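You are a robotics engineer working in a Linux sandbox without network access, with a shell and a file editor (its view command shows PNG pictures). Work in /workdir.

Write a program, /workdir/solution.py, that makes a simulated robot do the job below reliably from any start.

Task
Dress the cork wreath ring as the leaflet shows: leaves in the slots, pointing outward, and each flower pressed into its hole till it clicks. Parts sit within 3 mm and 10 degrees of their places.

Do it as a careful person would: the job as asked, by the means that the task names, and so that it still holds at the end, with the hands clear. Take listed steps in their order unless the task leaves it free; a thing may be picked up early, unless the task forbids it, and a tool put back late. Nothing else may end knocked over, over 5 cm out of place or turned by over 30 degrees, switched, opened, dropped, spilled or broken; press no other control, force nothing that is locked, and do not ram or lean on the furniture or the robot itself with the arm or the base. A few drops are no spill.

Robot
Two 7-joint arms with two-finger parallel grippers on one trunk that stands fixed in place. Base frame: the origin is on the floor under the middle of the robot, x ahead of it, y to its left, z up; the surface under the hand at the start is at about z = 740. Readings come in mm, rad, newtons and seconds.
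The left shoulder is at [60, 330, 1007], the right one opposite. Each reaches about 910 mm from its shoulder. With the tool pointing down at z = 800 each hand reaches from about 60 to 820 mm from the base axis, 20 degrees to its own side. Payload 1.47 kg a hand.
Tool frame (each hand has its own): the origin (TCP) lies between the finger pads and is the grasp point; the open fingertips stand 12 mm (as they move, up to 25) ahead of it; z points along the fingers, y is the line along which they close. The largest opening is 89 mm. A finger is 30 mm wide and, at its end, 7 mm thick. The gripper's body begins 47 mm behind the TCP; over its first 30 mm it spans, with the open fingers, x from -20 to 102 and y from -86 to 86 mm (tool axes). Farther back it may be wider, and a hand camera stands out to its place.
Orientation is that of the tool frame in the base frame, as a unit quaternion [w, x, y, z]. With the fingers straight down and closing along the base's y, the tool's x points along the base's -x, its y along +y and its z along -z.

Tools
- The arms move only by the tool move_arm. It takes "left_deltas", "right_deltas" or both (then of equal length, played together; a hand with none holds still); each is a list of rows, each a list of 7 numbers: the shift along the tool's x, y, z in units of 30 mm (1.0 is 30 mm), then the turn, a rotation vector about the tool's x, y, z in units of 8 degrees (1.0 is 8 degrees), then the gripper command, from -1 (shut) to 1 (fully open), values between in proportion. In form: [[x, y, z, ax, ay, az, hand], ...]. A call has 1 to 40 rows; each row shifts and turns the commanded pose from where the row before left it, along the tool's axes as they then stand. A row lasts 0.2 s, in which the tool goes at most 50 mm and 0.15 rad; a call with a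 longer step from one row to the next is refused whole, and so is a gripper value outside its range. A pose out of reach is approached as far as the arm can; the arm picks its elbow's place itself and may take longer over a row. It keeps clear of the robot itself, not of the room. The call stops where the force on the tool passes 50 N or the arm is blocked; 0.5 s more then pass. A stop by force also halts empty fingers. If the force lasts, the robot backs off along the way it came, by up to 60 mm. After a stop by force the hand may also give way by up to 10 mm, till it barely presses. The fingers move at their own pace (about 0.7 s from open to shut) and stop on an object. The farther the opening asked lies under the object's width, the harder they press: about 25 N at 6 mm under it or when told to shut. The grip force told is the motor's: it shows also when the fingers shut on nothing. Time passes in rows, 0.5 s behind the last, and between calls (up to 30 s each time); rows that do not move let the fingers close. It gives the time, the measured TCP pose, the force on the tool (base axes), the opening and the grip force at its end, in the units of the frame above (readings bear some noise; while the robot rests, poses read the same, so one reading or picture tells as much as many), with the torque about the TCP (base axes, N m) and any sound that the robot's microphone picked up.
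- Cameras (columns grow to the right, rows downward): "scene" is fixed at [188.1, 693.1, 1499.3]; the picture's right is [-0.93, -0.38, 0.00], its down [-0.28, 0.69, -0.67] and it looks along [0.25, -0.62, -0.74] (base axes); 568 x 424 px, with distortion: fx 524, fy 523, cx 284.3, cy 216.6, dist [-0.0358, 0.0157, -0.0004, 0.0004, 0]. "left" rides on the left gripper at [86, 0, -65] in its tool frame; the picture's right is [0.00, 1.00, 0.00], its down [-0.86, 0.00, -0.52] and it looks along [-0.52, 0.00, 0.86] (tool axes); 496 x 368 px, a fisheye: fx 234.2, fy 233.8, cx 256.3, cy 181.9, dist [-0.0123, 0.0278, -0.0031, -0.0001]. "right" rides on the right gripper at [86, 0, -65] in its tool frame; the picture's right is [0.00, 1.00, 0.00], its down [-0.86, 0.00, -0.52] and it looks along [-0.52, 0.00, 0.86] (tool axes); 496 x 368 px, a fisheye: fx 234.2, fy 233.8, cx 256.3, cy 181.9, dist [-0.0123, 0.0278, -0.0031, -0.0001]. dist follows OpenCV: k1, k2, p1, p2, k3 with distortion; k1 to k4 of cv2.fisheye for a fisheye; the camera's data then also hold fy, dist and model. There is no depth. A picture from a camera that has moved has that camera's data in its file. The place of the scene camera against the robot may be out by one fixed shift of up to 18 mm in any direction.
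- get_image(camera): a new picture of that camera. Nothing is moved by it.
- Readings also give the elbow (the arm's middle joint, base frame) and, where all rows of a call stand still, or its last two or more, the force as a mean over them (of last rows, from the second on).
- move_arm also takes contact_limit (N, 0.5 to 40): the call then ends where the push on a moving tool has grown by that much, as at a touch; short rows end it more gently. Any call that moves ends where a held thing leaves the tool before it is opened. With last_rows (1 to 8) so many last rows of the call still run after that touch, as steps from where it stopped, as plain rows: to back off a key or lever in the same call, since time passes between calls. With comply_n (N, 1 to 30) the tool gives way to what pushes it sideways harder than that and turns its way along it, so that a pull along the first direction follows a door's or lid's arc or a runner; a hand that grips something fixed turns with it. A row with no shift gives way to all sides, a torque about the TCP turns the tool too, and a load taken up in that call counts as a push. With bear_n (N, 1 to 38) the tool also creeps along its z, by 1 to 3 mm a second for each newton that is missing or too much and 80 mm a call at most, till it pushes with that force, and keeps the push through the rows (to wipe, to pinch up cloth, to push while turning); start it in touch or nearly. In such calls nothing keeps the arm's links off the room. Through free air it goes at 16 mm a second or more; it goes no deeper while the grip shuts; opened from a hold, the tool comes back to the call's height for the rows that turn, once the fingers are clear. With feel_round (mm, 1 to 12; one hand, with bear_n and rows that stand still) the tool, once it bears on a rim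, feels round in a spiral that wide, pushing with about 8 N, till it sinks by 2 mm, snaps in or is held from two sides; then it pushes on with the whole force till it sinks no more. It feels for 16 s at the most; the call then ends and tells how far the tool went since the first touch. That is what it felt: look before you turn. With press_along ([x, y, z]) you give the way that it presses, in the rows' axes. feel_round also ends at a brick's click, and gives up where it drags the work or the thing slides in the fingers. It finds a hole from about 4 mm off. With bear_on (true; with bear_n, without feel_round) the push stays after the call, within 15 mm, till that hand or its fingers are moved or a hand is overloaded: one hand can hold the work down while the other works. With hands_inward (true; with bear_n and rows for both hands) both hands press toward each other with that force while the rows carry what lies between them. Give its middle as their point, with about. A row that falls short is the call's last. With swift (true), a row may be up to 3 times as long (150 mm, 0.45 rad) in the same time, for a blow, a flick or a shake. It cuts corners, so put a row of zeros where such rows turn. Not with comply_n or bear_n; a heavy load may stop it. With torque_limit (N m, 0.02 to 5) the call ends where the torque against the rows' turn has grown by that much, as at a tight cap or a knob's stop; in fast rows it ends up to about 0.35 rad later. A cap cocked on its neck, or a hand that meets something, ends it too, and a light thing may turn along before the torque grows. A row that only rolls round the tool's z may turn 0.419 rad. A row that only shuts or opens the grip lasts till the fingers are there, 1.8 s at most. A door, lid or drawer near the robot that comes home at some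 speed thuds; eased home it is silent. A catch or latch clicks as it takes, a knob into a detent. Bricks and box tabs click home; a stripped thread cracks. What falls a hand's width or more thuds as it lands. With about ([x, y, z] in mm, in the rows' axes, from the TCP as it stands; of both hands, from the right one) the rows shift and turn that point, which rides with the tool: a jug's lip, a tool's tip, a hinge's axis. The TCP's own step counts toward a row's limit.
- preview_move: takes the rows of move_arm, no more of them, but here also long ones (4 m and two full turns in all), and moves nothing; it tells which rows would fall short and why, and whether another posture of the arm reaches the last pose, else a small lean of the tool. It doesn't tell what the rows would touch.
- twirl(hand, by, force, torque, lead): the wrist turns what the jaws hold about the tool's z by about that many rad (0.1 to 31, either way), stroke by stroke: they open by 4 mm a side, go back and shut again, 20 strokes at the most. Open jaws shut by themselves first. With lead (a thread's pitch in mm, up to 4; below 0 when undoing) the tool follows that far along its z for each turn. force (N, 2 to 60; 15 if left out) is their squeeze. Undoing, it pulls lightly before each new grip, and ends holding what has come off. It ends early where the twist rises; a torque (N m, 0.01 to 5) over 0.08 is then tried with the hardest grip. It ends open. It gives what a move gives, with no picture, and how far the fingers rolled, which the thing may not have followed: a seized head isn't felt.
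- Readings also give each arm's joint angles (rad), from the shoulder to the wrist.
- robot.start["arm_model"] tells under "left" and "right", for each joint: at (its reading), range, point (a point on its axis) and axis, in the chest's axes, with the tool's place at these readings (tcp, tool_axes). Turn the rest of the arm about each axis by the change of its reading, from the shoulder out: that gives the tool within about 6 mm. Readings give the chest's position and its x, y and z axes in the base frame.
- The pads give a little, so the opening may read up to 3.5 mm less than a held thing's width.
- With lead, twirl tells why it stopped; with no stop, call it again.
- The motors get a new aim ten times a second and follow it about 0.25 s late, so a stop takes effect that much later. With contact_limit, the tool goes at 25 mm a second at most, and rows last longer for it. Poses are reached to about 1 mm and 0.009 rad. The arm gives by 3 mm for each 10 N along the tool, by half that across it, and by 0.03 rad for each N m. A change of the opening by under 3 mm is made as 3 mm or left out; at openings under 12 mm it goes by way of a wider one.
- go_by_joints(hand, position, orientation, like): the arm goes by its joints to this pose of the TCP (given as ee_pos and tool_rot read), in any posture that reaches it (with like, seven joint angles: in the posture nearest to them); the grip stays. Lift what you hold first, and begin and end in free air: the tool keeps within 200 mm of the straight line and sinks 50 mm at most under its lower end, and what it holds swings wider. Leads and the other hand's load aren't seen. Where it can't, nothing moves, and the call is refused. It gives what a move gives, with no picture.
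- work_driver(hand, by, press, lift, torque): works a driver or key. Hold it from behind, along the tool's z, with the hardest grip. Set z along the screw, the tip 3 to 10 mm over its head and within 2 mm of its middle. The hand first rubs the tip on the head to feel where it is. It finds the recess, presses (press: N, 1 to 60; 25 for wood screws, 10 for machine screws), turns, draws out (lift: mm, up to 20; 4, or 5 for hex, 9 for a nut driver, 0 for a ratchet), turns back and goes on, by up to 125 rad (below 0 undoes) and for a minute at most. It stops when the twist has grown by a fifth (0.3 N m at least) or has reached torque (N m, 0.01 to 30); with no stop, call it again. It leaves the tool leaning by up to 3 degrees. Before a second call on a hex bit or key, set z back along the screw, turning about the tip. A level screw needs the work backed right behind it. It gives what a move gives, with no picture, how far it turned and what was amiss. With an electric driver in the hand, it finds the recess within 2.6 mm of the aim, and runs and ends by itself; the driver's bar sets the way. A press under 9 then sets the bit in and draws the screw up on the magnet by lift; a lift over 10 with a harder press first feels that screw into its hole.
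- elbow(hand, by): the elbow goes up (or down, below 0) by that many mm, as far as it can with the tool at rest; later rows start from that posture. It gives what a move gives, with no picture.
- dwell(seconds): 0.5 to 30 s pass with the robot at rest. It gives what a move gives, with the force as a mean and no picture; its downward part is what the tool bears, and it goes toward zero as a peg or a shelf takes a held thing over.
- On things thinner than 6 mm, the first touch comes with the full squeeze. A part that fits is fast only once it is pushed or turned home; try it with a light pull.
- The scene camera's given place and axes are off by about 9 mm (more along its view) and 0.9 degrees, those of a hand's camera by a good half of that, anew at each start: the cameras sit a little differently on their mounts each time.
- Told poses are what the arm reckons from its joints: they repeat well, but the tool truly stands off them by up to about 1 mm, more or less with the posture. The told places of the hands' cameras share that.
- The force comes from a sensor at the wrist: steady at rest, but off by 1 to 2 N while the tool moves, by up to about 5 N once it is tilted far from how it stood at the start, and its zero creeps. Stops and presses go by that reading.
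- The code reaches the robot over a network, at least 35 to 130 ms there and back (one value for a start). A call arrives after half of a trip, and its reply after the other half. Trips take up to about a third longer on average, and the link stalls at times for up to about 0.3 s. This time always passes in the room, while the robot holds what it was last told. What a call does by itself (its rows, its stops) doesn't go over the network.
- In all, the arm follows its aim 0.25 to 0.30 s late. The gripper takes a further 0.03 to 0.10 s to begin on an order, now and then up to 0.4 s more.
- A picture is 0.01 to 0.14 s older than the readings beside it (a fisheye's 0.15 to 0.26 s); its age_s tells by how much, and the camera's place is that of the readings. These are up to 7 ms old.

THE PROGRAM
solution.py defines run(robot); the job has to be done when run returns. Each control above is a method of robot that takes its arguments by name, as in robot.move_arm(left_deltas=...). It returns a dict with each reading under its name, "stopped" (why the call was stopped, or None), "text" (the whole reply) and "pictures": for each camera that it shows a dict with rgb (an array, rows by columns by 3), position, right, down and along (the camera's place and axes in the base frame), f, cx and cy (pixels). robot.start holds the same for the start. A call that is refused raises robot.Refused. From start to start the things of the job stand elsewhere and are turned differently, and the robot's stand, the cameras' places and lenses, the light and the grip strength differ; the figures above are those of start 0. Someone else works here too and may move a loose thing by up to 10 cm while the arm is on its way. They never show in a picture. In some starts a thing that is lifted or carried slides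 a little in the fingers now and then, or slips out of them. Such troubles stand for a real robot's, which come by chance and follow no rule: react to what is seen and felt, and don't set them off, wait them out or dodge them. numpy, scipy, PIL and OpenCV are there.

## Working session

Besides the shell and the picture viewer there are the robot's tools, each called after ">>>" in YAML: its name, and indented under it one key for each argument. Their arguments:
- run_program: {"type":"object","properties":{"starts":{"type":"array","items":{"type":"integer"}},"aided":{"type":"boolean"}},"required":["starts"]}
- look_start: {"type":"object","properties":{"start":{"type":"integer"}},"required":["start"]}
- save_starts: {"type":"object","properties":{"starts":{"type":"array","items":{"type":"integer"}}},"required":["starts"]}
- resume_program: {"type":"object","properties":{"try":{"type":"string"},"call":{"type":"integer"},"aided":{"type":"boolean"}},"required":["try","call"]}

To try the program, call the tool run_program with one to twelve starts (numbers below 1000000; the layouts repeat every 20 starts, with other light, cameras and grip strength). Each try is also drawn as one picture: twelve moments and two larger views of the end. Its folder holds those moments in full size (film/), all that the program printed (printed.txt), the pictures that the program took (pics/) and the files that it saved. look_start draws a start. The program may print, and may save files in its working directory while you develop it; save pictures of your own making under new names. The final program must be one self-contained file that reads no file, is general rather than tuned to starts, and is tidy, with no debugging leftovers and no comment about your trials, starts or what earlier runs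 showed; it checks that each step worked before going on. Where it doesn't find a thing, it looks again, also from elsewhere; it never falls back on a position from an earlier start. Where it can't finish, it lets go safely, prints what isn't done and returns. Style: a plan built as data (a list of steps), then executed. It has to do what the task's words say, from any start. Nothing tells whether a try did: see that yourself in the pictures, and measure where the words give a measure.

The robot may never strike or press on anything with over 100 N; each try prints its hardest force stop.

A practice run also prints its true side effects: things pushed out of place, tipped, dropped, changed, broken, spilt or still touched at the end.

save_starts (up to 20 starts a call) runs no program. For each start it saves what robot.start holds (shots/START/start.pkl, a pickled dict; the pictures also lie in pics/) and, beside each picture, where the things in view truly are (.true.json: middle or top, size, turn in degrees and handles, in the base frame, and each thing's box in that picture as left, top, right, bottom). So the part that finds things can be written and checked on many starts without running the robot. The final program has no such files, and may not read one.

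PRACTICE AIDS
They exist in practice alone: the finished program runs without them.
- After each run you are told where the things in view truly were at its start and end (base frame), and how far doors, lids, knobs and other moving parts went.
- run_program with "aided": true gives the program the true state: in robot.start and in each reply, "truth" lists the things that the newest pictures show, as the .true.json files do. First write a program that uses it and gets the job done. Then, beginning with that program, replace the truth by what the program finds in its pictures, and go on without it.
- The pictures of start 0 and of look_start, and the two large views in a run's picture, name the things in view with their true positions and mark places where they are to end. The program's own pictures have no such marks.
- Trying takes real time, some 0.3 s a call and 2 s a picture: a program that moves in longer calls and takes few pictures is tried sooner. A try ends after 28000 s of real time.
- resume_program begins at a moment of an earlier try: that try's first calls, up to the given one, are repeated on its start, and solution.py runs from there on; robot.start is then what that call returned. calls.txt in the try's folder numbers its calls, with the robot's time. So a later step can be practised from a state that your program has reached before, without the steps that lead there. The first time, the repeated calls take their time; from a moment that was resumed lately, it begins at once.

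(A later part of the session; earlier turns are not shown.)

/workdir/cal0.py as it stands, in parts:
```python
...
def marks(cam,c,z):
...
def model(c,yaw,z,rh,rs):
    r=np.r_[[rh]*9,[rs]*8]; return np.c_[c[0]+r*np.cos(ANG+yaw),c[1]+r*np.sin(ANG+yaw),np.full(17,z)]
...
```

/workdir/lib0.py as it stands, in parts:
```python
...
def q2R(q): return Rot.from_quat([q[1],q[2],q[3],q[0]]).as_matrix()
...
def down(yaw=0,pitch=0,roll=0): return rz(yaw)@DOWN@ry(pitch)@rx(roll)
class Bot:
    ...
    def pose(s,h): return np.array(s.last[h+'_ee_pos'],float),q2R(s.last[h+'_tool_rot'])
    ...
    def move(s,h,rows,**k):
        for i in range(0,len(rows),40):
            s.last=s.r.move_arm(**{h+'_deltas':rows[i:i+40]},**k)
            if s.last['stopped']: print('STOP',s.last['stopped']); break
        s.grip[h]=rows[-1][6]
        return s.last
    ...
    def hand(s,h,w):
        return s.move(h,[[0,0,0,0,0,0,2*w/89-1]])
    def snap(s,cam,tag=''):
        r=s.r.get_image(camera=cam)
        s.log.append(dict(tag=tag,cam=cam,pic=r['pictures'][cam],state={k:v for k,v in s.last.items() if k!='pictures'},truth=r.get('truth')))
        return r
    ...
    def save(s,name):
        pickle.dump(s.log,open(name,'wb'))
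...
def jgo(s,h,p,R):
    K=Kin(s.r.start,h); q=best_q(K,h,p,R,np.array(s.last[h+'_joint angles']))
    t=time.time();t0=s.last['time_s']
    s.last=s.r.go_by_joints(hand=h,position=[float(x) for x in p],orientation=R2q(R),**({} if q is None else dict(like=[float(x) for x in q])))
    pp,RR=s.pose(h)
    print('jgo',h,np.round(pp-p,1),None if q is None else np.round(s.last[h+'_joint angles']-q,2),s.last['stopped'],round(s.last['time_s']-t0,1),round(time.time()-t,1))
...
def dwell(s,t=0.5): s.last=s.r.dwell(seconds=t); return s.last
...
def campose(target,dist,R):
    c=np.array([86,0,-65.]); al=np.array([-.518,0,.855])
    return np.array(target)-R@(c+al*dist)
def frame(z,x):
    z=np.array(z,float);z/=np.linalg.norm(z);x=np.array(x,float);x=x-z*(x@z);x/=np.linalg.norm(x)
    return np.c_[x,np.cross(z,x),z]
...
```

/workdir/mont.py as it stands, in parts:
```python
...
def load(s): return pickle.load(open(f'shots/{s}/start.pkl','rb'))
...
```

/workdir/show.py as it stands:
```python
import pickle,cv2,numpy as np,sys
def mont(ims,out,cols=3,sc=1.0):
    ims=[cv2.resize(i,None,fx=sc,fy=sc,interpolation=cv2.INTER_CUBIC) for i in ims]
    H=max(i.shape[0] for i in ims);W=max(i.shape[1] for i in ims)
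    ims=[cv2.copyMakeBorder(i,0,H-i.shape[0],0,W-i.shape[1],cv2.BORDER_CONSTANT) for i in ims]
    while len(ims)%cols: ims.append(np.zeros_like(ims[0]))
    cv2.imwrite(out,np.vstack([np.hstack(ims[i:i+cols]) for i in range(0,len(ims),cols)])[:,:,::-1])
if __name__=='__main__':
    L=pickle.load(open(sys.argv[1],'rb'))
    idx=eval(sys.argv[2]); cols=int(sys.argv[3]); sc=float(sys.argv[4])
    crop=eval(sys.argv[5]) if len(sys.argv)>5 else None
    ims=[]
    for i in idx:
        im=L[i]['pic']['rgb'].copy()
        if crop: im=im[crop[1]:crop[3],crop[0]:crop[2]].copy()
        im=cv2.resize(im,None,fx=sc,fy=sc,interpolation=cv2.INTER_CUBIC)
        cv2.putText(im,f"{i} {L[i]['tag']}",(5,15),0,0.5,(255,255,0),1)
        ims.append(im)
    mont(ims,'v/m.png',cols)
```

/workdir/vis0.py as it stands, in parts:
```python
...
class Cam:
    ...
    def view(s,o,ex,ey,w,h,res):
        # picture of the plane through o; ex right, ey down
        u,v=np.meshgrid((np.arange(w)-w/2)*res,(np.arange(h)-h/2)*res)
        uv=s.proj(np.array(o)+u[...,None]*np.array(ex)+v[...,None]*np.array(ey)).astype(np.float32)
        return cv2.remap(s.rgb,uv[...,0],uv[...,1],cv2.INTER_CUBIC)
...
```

>>> run_program:
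  starts: [0]
  aided: true

```text
start 0: the program crashed; ended at 108 s after 83 calls; force stops 0; side effects: wreath leaf is still touched; picture: runs/005_start0/film.png
truly, at the start (base frame, mm): cork wreath ring middle [405.0, -29.0, 757.0], turned -19.0 degrees; leaf pick middle [315.0, 350.0, 759.0], turned -90.0 degrees; leaf pick middle [293.0, 219.0, 759.0], turned -46.0 degrees; leaf pick middle [517.0, 406.0, 754.0], turned -70.0 degrees; leaf pick middle [375.0, 243.0, 759.0], turned -90.0 degrees; leaf pick middle [435.0, 350.0, 759.0], turned -90.0 degrees; leaf pick middle [435.0, 243.0, 759.0], turned -90.0 degrees; leaf pick middle [568.0, 266.0, 751.0], turned -89.0 degrees; leaf pick middle [510.0, 233.0, 759.0], turned -177.0 degrees; paper rose middle [276.0, -360.0, 765.0], turned 29.0 degrees; paper poppy middle [538.0, -252.0, 756.0], turned 81.0 degrees; paper dahlia middle [387.0, -512.0, 765.0], turned 149.0 degrees; paper poppy middle [273.0, -518.0, 765.0], turned -143.0 degrees; paper rose middle [273.0, -258.0, 756.0], turned -140.0 degrees; paper dahlia middle [405.0, -350.0, 769.0], turned 110.0 degrees; paper poppy middle [480.0, -425.0, 769.0], turned 150.0 degrees
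truly, at the end (base frame, mm): cork wreath ring middle [405.0, -29.0, 757.0], turned -19.0 degrees; leaf pick middle [315.0, 350.0, 759.0], turned -90.0 degrees; leaf pick middle [293.0, 219.0, 759.0], turned -46.0 degrees; leaf pick middle [517.0, 406.0, 754.0], turned -70.0 degrees; leaf pick middle [375.0, 243.0, 759.0], turned -90.0 degrees; leaf pick middle [375.0, 26.0, 872.0], turned -137.0 degrees; leaf pick middle [435.0, 243.0, 759.0], turned -90.0 degrees; leaf pick middle [568.0, 266.0, 751.0], turned -89.0 degrees; leaf pick middle [510.0, 233.0, 759.0], turned -177.0 degrees; paper rose middle [276.0, -360.0, 765.0], turned 29.0 degrees; paper rose middle [273.0, -258.0, 756.0], turned -140.0 degrees; paper dahlia middle [405.0, -350.0, 769.0], turned 110.0 degrees; leaf pick board middle [405.0, 290.0, 749.0], turned -90.0 degrees; wreath leaflet middle [746.0, 55.0, 873.0], turned -106.0 degrees; flower head board middle [405.0, -350.0, 749.0], turned -90.0 degrees
0.0)
jgo left [ 0.1  2.  -0.2] [ 0.03 -0.   -0.03  0.01 -0.   -0.   -0.  ] None 2.4 2.2
jgo right [-0.3  0.8 -0.6] [-0.    0.    0.    0.    0.01  0.   -0.  ] None 2.8 2.2
jgo left [ 0.2 -0.2 -0.4] [ 0.03  0.   -0.03 -0.   -0.   -0.    0.  ] None 1.7 1.7
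jgo left [ 0.3 -0.1 -0.5] [-0.03  0.    0.03 -0.   -0.   -0.   -0.  ] None 2.7 1.8
jgo left [ 0.5 -1.4  0.5] [ 0.02  0.   -0.01 -0.   -0.    0.    0.  ] None 2.6 2.3
time_s: 98.9
left_ee_pos: [435.2, 385.8, 788.0]
left_tool_rot: [0.001, 0.71, -0.705, -0.001]
left_force: [0.2, 0.1, -0.3]
left_mean force: [-0.03, -0.07, -0.43]
left_moment: [-0.02, 0.04, 0.01]
left_opening: 14.0
left_grip_force: 25.0
left_joint angles: [-0.113, 0.058, -0.033, 2.576, 0.003, 0.508, -1.712]
left_elbow: [128.9, 339.9, 1295.9]
right_ee_pos: [399.9, -110.0, 976.1]
right_tool_rot: [0.354, -0.611, 0.613, 0.355]
right_force: [-0.5, -0.3, 0.3]
right_mean force: [-0.29, -0.44, 0.25]
right_moment: [-0.01, -0.05, -0.05]
right_opening: 88.9
right_grip_force: 0.0
right_joint angles: [0.093, -0.279, 0.007, 2.566, 1.218, 1.169, 0.956]
right_elbow: [30.0, -331.9, 1303.0]
left joints allow a turn about the tool's z of: [1.222, -4.712]
chest position: [-0.0, 0.1, 1006.9]
chest axes: [[1.0, 0.0, 0.0], [0.0, 1.0, 0.0], [0.0, 0.0, 1.0]]
[0.0, -0.2, -0.6] 14.0
jgo right [-0.2  0.7  0.1] [-0.18  0.    0.18 -0.    0.    0.01 -0.  ] None 1.3 2.3
jgo left [-1.4 -1.1  0.2] [-0.33 -0.    0.33  0.    0.01 -0.   -0.01] None 1.8 2.6
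jgo left [ 0.5  0.5 -0.4] [-0.36 -0.    0.36  0.    0.01 -0.   -0.01] None 1.9 2.5
Traceback (most recent call last):
  File "solution.py", line 31, in run
    b.jgo('left',T,down(yaw)); b.dwell(); b.snap('right',f'leaf {yaw}')
    ~~~~~^^^^^^^^^^^^^^^^^^^^
  File "/workdir/lib0.py", line 65, in jgo
    s.last=s.r.go_by_joints(hand=h,position=[float(x) for x in p],orientation=R2q(R),**({} if q is None else dict(like=[float(x) for x in q])))
           ~~~~~~~~~~~~~~~~^^^^^^^^^^^^^^^^^^^^^^^^^^^^^^^^^^^^^^^^^^^^^^^^^^^^^^^^^^^^^^^^^^^^^^^^^^^^^^^^^^^^^^^^^^^^^^^^^^^^^^^^^^^^^^^^^^^^
Refused: it found no way there; nothing moved
```

```bash
cd /workdir; grep -E "table|ring|board|STOP" runs/005_start0/printed.txt | cut -c1-170 | uniq; python3 show.py runs/005_start0/log.pkl "[1,3,4,5,6,7]" 3 2 "(110,20,400,300)"; cp v/m.png v/m2.png;  python3 show.py runs/005_start0/log.pkl "[8,9,10]" 3 3 "(160,110,350,300)"
```

```text
STOP stopped in row 16 (left hand): the force on the tool changed by as much as was asked; the commanded pose now lies on the row's line, as far along as the tool got
table 89 ([405.5, -29.5, 752.7], [0.1, 0.4, -0.5], 88.9)
STOP stopped in row 13 (left hand): the force on the tool changed by as much as was asked; the commanded pose now lies on the row's line, as far along as the tool got
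table 70 ([405.2, -29.2, 759.0], [-0.2, 0.1, -0.4], 69.8)
STOP stopped in row 11 (left hand): the force on the tool changed by as much as was asked; the commanded pose now lies on the row's line, as far along as the tool got
table 55 ([405.0, -29.0, 762.3], [-0.1, 0.6, -0.1], 54.7)
STOP stopped in row 10 (left hand): the force on the tool changed by as much as was asked; the commanded pose now lies on the row's line, as far along as the tool got
table 46 ([404.7, -29.2, 763.6], [-0.2, 0.2, 0.0], 46.1)
STOP stopped in row 9 (left hand): the force on the tool changed by as much as was asked; the commanded pose now lies on the row's line, as far along as the tool got
table 30 ([404.9, -28.8, 765.1], [-0.1, 0.0, -0.3], 29.9)
STOP stopped in row 9 (left hand): the force on the tool changed by as much as was asked; the commanded pose now lies on the row's line, as far along as the tool got
table 13 ([405.1, -29.0, 765.5], [0.3, 0.1, -0.2], 13.0)
STOP stopped in row 10 (left hand): the force on the tool changed by as much as was asked; the commanded pose now lies on the row's line, as far along as the tool got
table 0 ([404.9, -29.1, 764.6], [0.4, 0.3, -0.3], 0.0)
STOP stopped in row 9 (left hand): the force on the tool changed by as much as was asked; the commanded pose now lies on the row's line, as far along as the tool got
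ring ([486.1, -29.4, 788.6], [0.2, -0.1, -0.5], 0.0)
STOP stopped in row 11 (left hand): the force on the tool changed by as much as was asked; the commanded pose now lies on the row's line, as far along as the tool got
board ([374.8, 349.5, 782.0], [0.0, 0.0, -0.2], 0.0)
```

View /workdir/v/m2.png

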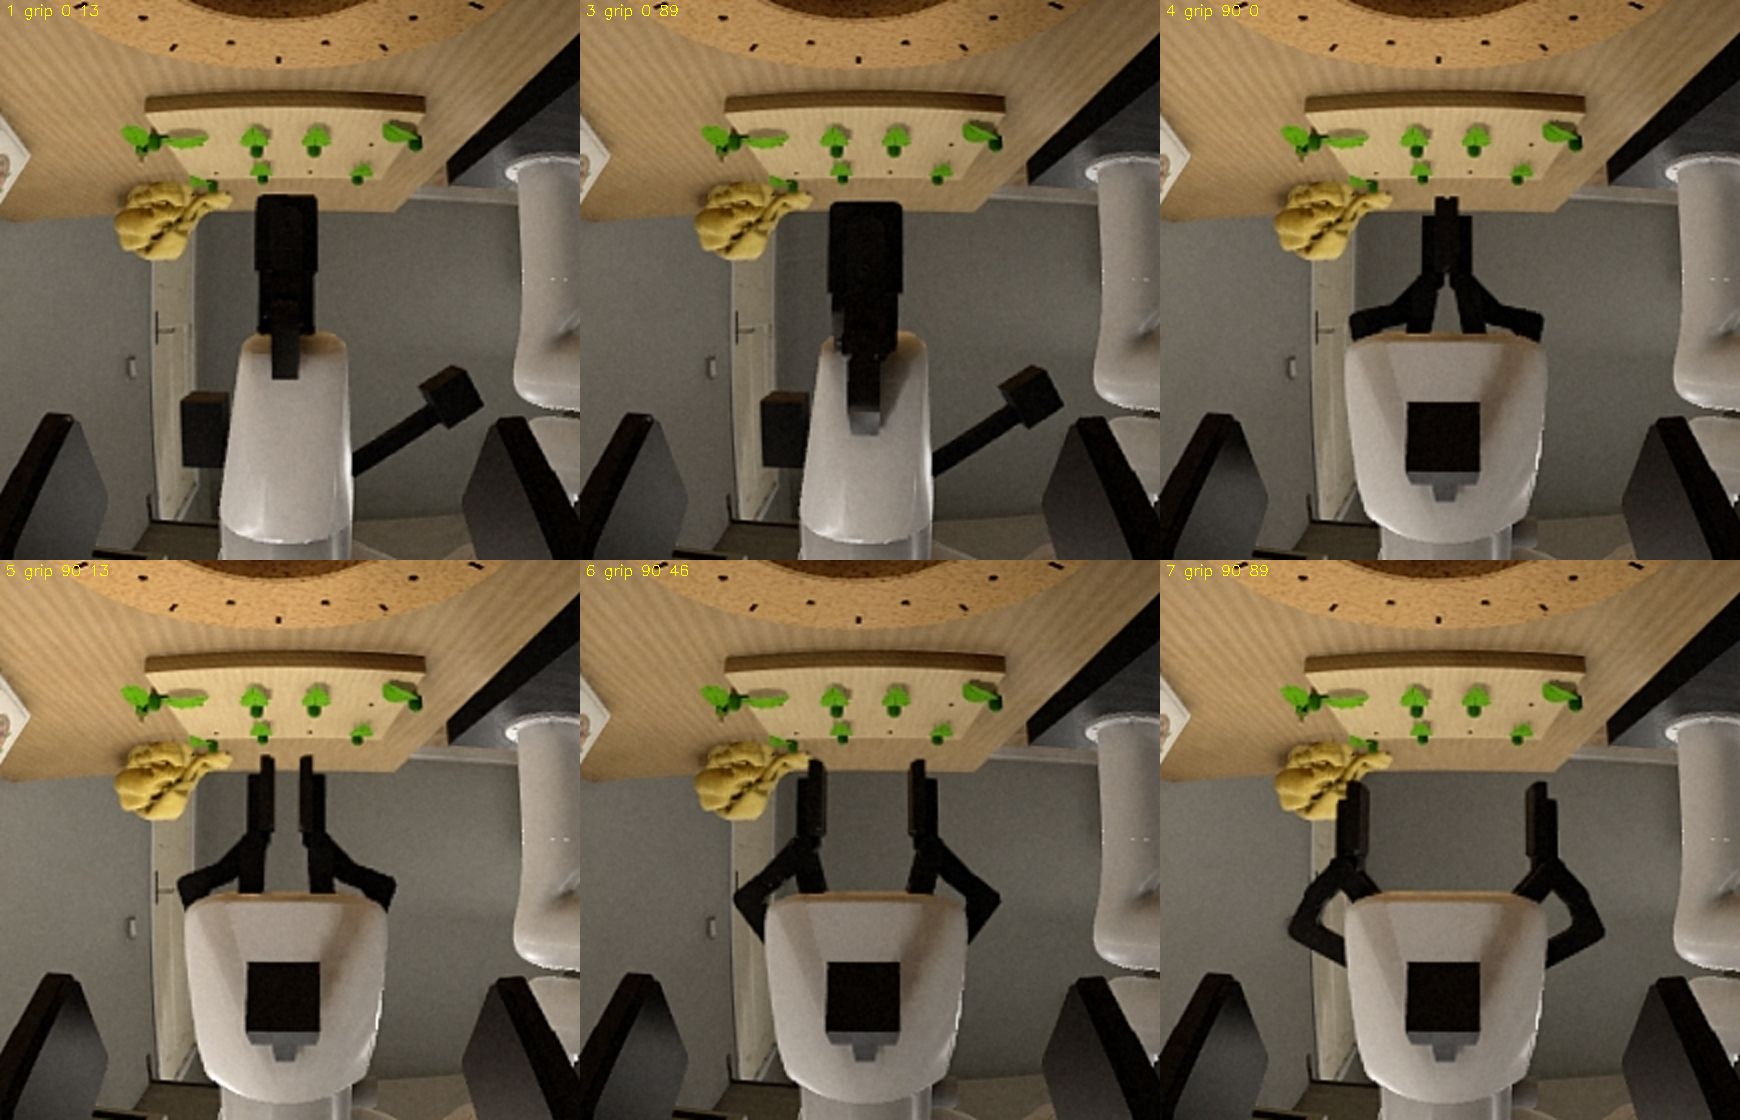

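View /workdir/v/m.png

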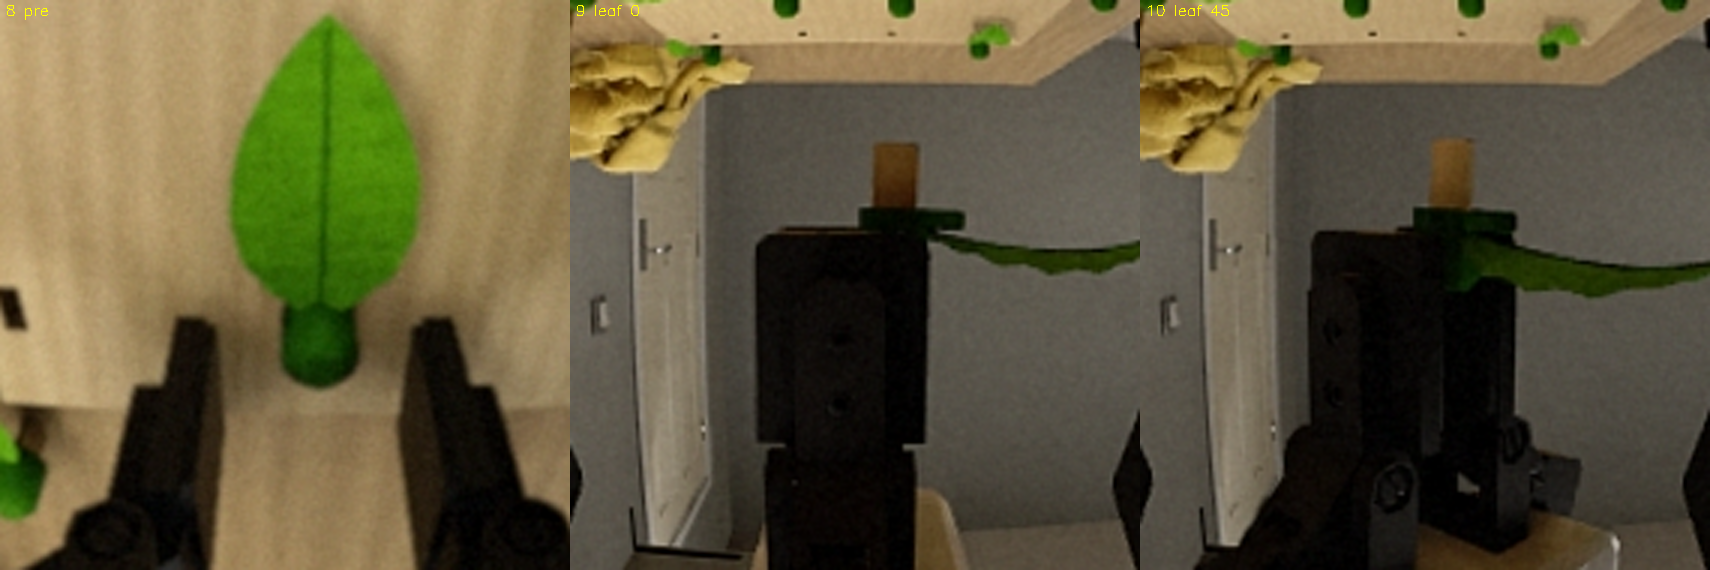

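```bash
cd /workdir
cat > meas.py <<'E'
import pickle
from vis0 import *
from lib0 import q2R
from show import mont
C0={'left':np.r_[-2.97,-1.19,-8.44,np.radians([.27,-.35,-.01])],'right':np.r_[1.65,2.64,9.44,np.radians([-.01,.32,-.58])]}
def grid(l,o,ex,ey,w,h,res,step=10,gain=1.6):
    im=Cam(l['pic'],C0[l['cam']]).view(o,ex,ey,int(w/res),int(h/res),res)
    im=(255*(im/255.)**(1/gain)).astype(np.uint8); ov=im.copy()
    for k in range(-30,31):
        u=int(round(im.shape[1]/2+k*step/res)); v=int(round(im.shape[0]/2+k*step/res)); c=(255,0,0) if k==0 else (0,255,255)
        cv2.line(ov,(u,0),(u,9999),c,1); cv2.line(ov,(0,v),(9999,v),c,1)
        cv2.putText(im,str(k*step),(u+2,10),0,.35,(255,255,0)); cv2.putText(im,str(k*step),(2,v-2),0,.35,(255,255,0))
    return cv2.addWeighted(im,.75,ov,.25,0)
def tool(l,h): return np.array(l['state'][h+'_ee_pos']),q2R(l['state'][h+'_tool_rot'])
E
python3 - <<'E'
from meas import *
L=pickle.load(open('runs/005_start0/log.pkl','rb'))
ims=[]
p,R=tool(L[1],'left'); ims.append(grid(L[1],p+R@[20,0,-60],R[:,0],R[:,2],200,200,.36,20))
p,R=tool(L[5],'left'); ims.append(grid(L[5],p+R@[0,0,-60],R[:,1],R[:,2],200,200,.36,20))
p,R=tool(L[7],'left'); ims.append(grid(L[7],p+R@[0,0,-60],R[:,1],R[:,2],200,200,.36,20))
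p,R=tool(L[9],'left'); ims.append(grid(L[9],p+R@[30,0,30],R[:,0],R[:,2],80,70,.144,5))
ims.append(grid(L[8],[435,350,767],[0,-1,0],[-1,0,0],80,70,.144,5))
L3=pickle.load(open('runs/003_start0/log.pkl','rb'))
ims.append(grid(L3[7],[435,350,767],[0,-1,0],[-1,0,0],80,70,.144,5))
mont(ims,'v/m.png',3)
E
```

```text
(no output)
```

View /workdir/v/m.png

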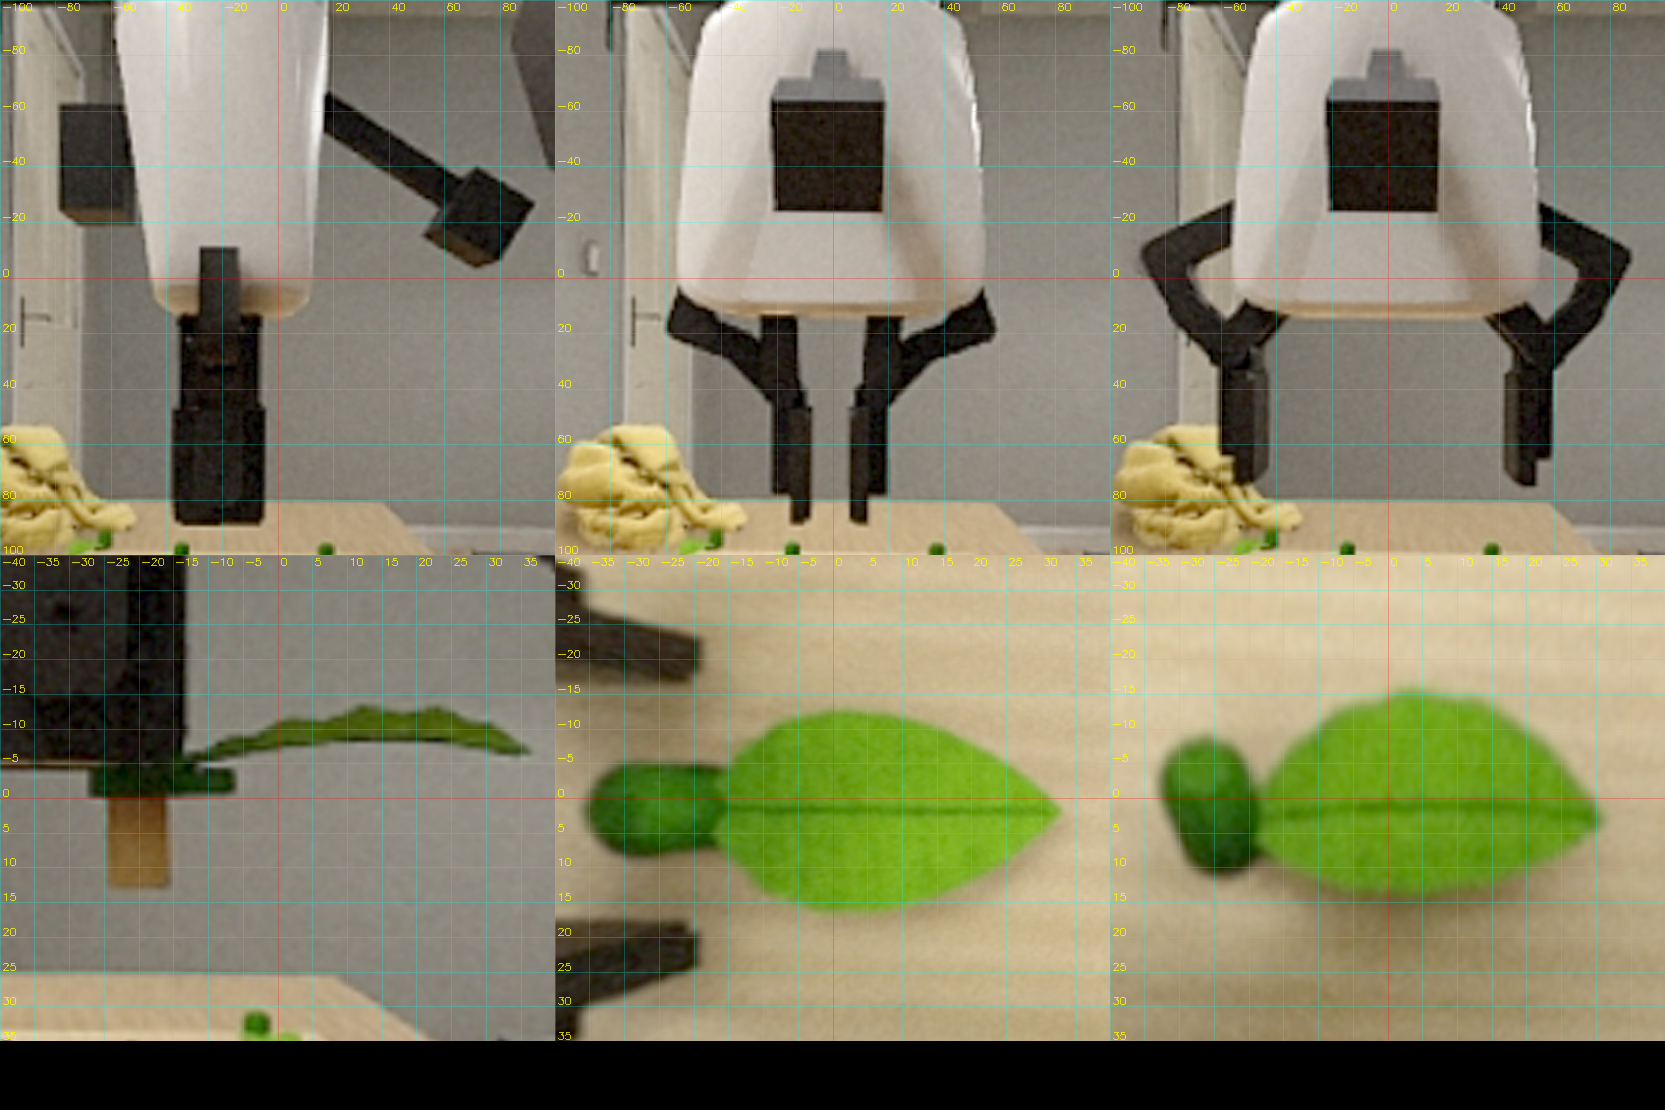

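```bash
cd /workdir
cat >> lib0.py <<'E'
def fine(s,h,p,R,step=40,n=2):
    for i in range(n):
        rows=s.rows(h,p,R,step); s.move(h,rows+[[0,0,0,0,0,0,s.grip[h]]]*2)
        if np.linalg.norm(s.pose(h)[0]-p)<0.4: break
Bot.fine=fine
def ringfit(b,h,c,yaw,corr):
    from cal0 import marks,model,least_squares
    from vis0 import Cam
    b.snap(h,'ring'); cam=Cam(b.log[-1]['pic'],corr)
    P=marks(cam,c,764); M=model(c,yaw,764,96.5,114.5)
    D=np.linalg.norm(P[:,None]-M[None],axis=2); j=D.argmin(0); ok=D.min(0)<4
    s=least_squares(lambda x:(model(x[:2],x[2],764,96.5,114.5)[ok]-P[j[ok]])[:,:2].ravel(),np.r_[c,yaw],loss='soft_l1',f_scale=.3)
    print('ring',s.x[:2].round(2),np.degrees(s.x[2]).round(2),ok.sum(),np.abs(s.fun).mean().round(2))
    return s.x[:2],s.x[2],model(s.x[:2],s.x[2],764,96.5,114.5)
def brief(r,h): return (r[h+'_ee_pos'],r[h+'_force'],r[h+'_opening'],r['stopped'] and r['stopped'][:90],[l for l in r['text'].split('\n') if not l.startswith(('left','right','chest','time_s','stopped'))])
E
cat > solution.py <<'E'
import sys,os,time
sys.path.insert(0,'/workdir')
from lib0 import *
from meas import C0
def run(robot):
  b=Bot(robot)
  try:
    b.jgo('right',[400,-400,1050],down())
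    h='left'
    b.hand(h,30)
    R=down(-90)
    b.jgo(h,[434,383.5,850],R); b.dwell(); b.fine(h,[434,383.5,786],R,step=15)
    b.snap(h,'pre'); b.hand(h,0); b.snap(h,'held'); b.fine(h,[434,383.5,850],R,step=15,n=1); b.snap(h,'held')
    c,yaw=np.array([404.5,-28.4]),np.radians(-109.5)
    k=12; a=np.degrees(yaw)+54+36*(k-9); R=down(a); u=-R[:,0]; v=R[:,1]
    S=np.r_[c,764]+114.5*u
    b.jgo(h,S-8*u+[0,0,90],R); b.dwell(); b.fine(h,S-8*u+[0,0,47],R)
    c,yaw,M=ringfit(b,h,c,yaw,C0[h])
    for dx,dy in[(0,0),(1,0),(2,0),(-1,0),(-2,0),(0,.7),(0,1.4),(0,-.7),(0,-1.4),(0,0)]:
        b.fine(h,M[k]-8*u+dx*u+dy*v+[0,0,45],R)
        r=b.move(h,[[0,0,2/30,0,0,0,-1]]*10,contact_limit=3); print(dx,dy,brief(r,h)[:3]); b.dwell()
        if (dx,dy)==(0,0): b.snap(h,'in')
        if (dx,dy)==(2,0): b.snap(h,'on')
    b.hand(h,24); b.fine(h,b.pose(h)[0]+[0,0,60],R,n=1); ringfit(b,h,c,yaw,C0[h])
    # flowers
    RV=frame([0,-.866,-.5],[0,0,-1]); T=np.array([400,-50,900.])
    b.jgo('left',[400,300,1000],down(-20))
    b.jgo('left',campose(T+[0,0,-35],170,RV),RV)
    h='right'; R=down(0)
    for name,P,z in[('dahlia',[405,-350],794),('rose',[480,-350],794),('poppy',[480,-425],794)]:
        P=np.array(P)+[1,.5]
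        b.hand(h,62); b.jgo(h,[*P,870],R); b.dwell(); b.snap(h,name+' above'); b.fine(h,[*P,796],R,step=15); b.snap(h,name+' pre')
        print(name,brief(b.hand(h,0),h)); b.fine(h,[*P,870],R,step=15,n=1); print(b.last['right_opening']); b.snap(h,name+' held')
        for yaw in(0,-50):
            b.jgo(h,T,down(yaw)); b.dwell(); b.snap('left',name+' side')
        b.jgo(h,[*P,870],R); b.dwell(); b.fine(h,[*P,815],R)
        r=b.move(h,[[0,0,2/30,0,0,0,-1]]*12,contact_limit=3); print('back',brief(r,h)); b.dwell()
        b.hand(h,62); b.fine(h,[*P,870],R,n=1)
  finally:
    b.save('log.pkl')
E
```

```text
(no output)
```

>>> run_program:
  starts: [0]
  aided: true

```text
start 0: the program ran to its end; ended at 205 s after 134 calls; force stops 0; side effects: none; picture: runs/006_start0/film.png
truly, at the start (base frame, mm): cork wreath ring middle [405.0, -29.0, 757.0], turned -19.0 degrees; leaf pick middle [315.0, 350.0, 759.0], turned -90.0 degrees; leaf pick middle [293.0, 219.0, 759.0], turned -46.0 degrees; leaf pick middle [517.0, 406.0, 754.0], turned -70.0 degrees; leaf pick middle [375.0, 243.0, 759.0], turned -90.0 degrees; leaf pick middle [435.0, 350.0, 759.0], turned -90.0 degrees; leaf pick middle [435.0, 243.0, 759.0], turned -90.0 degrees; leaf pick middle [568.0, 266.0, 751.0], turned -89.0 degrees; leaf pick middle [510.0, 233.0, 759.0], turned -177.0 degrees; paper rose middle [276.0, -360.0, 765.0], turned 29.0 degrees; paper poppy middle [538.0, -252.0, 756.0], turned 81.0 degrees; paper dahlia middle [387.0, -512.0, 765.0], turned 149.0 degrees; paper poppy middle [273.0, -518.0, 765.0], turned -143.0 degrees; paper rose middle [273.0, -258.0, 756.0], turned -140.0 degrees; paper dahlia middle [405.0, -350.0, 769.0], turned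 110.0 degrees; paper poppy middle [480.0, -425.0, 769.0], turned 150.0 degrees
truly, at the end (base frame, mm): cork wreath ring middle [405.0, -28.0, 757.0], turned -19.0 degrees; leaf pick middle [315.0, 350.0, 759.0], turned -90.0 degrees; leaf pick middle [292.0, 219.0, 759.0], turned -46.0 degrees; leaf pick middle [517.0, 406.0, 754.0], turned -70.0 degrees; leaf pick middle [375.0, 243.0, 759.0], turned -90.0 degrees; leaf pick middle [490.0, 85.0, 766.0], turned 53.0 degrees; leaf pick middle [435.0, 243.0, 759.0], turned -90.0 degrees; leaf pick middle [568.0, 266.0, 751.0], turned -89.0 degrees; leaf pick middle [510.0, 233.0, 759.0], turned -176.0 degrees; paper rose middle [276.0, -360.0, 765.0], turned 29.0 degrees; paper poppy middle [538.0, -252.0, 756.0], turned 81.0 degrees; paper dahlia middle [387.0, -512.0, 765.0], turned 149.0 degrees; paper poppy middle [273.0, -518.0, 765.0], turned -143.0 degrees; paper rose middle [273.0, -258.0, 756.0], turned -140.0 degrees; paper dahlia middle [404.0, -349.0, 769.0], turned 109.0 degrees; paper poppy middle [481.0, -425.0, 769.0], turned 150.0 degrees
n row 5 (left hand): the force on the tool changed by as much as was asked; the commanded pose now lies on the row's line, as far along as the tool got
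0 0 ([467.4, 56.6, 802.3], [-1.4, -0.9, -1.3], 14.0)
ring [403.1  -26.87] -109.1 12 0.16
jgo left [-0.1  0.3  0.3] [ 0.02  0.   -0.01  0.   -0.01 -0.    0.  ] None 7.1 7.1
jgo left [-0.7  0.1 -0.3] [-0.12 -0.    0.12  0.    0.    0.   -0.  ] None 2.9 4.3
jgo right [0.4 0.1 0.1] [ 0.01  0.01 -0.   -0.   -0.01 -0.    0.01] None 1.5 1.8
dahlia ([406.2, -349.5, 796.0], [-0.3, -0.3, 0.5], 43.6, None, [])
43.6
jgo right [0.2 0.5 0.4] [-0.36  0.    0.36 -0.    0.    0.    0.  ] None 6.8 11.0
jgo right [0.2 0.1 0. ] [-0.4   0.    0.39 -0.    0.01  0.   -0.01] None 1.9 5.1
jgo right [0.2 0.6 0.1] [ 0.01  0.   -0.01  0.   -0.01 -0.    0.01] None 6.0 9.9
STOP stopped in row 11 (right hand): the force on the tool changed by as much as was asked; the commanded pose now lies on the row's line, as far along as the tool got
back ([405.9, -349.2, 796.2], [-0.1, -0.4, 0.4], 43.6, 'stopped in row 11 (right hand): the force on the tool changed by as much as was asked; the', [])
jgo right [-0.1  0.  -0.3] None None 2.2 2.7
rose ([480.9, -349.6, 795.7], [-0.3, -0.2, 0.0], 43.6, None, [])
43.6
jgo right [ 0.4 -0.4 -0.3] [-0.21  0.    0.21 -0.    0.   -0.    0.  ] None 6.2 12.6
jgo right [ 0.5 -0.5 -0.3] [-0.25  0.    0.25 -0.    0.01  0.   -0.01] None 1.9 3.1
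jgo right [-0.1  0.1 -0.4] None None 5.3 9.4
STOP stopped in row 12 (right hand): the force on the tool changed by as much as was asked; the commanded pose now lies on the row's line, as far along as the tool got
back ([481.7, -349.2, 795.6], [-0.1, -0.1, 0.1], 43.6, 'stopped in row 12 (right hand): the force on the tool changed by as much as was asked; the', [])
jgo right [-0.3 -0.3 -0.8] [-0.02  0.    0.02  0.   -0.01 -0.    0.01] None 2.7 2.8
poppy ([481.1, -424.4, 796.2], [-0.2, 0.0, 0.3], 44.3, None, [])
44.3
jgo right [-0.3  0.4  0.1] [-0.43 -0.    0.43  0.    0.01 -0.   -0.  ] None 7.0 16.4
jgo right [0.  0.1 0. ] [-0.46 -0.    0.46  0.    0.01 -0.   -0.01] None 1.9 5.0
jgo right [-0.2 -0.2 -0.1] [ 0.04  0.   -0.04 -0.    0.    0.   -0.  ] None 6.0 15.5
STOP stopped in row 12 (right hand): the force on the tool changed by as much as was asked; the commanded pose now lies on the row's line, as far along as the tool got
back ([481.7, -424.6, 796.3], [-0.1, 0.4, 0.3], 44.3, 'stopped in row 12 (right hand): the force on the tool changed by as much as was asked; the', [])
```

```bash
cd /workdir; grep -vE "^STOP|^jgo" runs/006_start0/printed.txt | head -13; python3 - <<'E'
from meas import *
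L=pickle.load(open('runs/006_start0/log.pkl','rb'))
print([(i,l['tag']) for i,l in enumerate(L)])
ims=[]
for l in L:
    if 'side' in l['tag']:
        p,R=tool(l,'right'); ims.append(grid(l,p+R@[0,0,30],[1,0,0],R[:,2],70,70,.125,5))
mont(ims[0::2]+ims[1::2],'v/m2.png',3)
E
python3 show.py runs/006_start0/log.pkl "[2,3,4,5,8,11]" 3 1.15
```

```text
ring [403.94 -27.22] -109.48 11 0.21
0 0 ([468.2, 56.7, 804.4], [0.4, 0.0, 0.0], 14.0)
1 0 ([468.5, 57.6, 804.5], [0.3, -0.1, -0.4], 14.0)
2 0 ([469.6, 58.8, 804.9], [0.2, 0.3, 0.2], 14.0)
-1 0 ([468.3, 55.8, 792.3], [0.4, 0.0, 0.1], 14.0)
-2 0 ([467.4, 55.7, 792.3], [0.5, -0.1, 0.0], 14.0)
0 0.7 ([468.4, 57.5, 804.0], [-0.1, -0.5, -0.4], 14.0)
0 1.4 ([467.2, 58.3, 804.1], [0.0, 0.0, 0.1], 14.0)
0 -0.7 ([468.5, 56.4, 803.5], [-0.3, -0.1, -0.3], 14.0)
0 -1.4 ([470.2, 55.8, 805.1], [-0.1, 0.2, 0.1], 14.0)
0 0 ([467.4, 56.6, 802.3], [-1.4, -0.9, -1.3], 14.0)
ring [403.1  -26.87] -109.1 12 0.16
dahlia ([406.2, -349.5, 796.0], [-0.3, -0.3, 0.5], 43.6, None, [])
[(0, 'pre'), (1, 'held'), (2, 'held'), (3, 'ring'), (4, 'in'), (5, 'on'), (6, 'in'), (7, 'ring'), (8, 'dahlia above'), (9, 'dahlia pre'), (10, 'dahlia held'), (11, 'dahlia side'), (12, 'dahlia side'), (13, 'rose above'), (14, 'rose pre'), (15, 'rose held'), (16, 'rose side'), (17, 'rose side'), (18, 'poppy above'), (19, 'poppy pre'), (20, 'poppy held'), (21, 'poppy side'), (22, 'poppy side')]
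```

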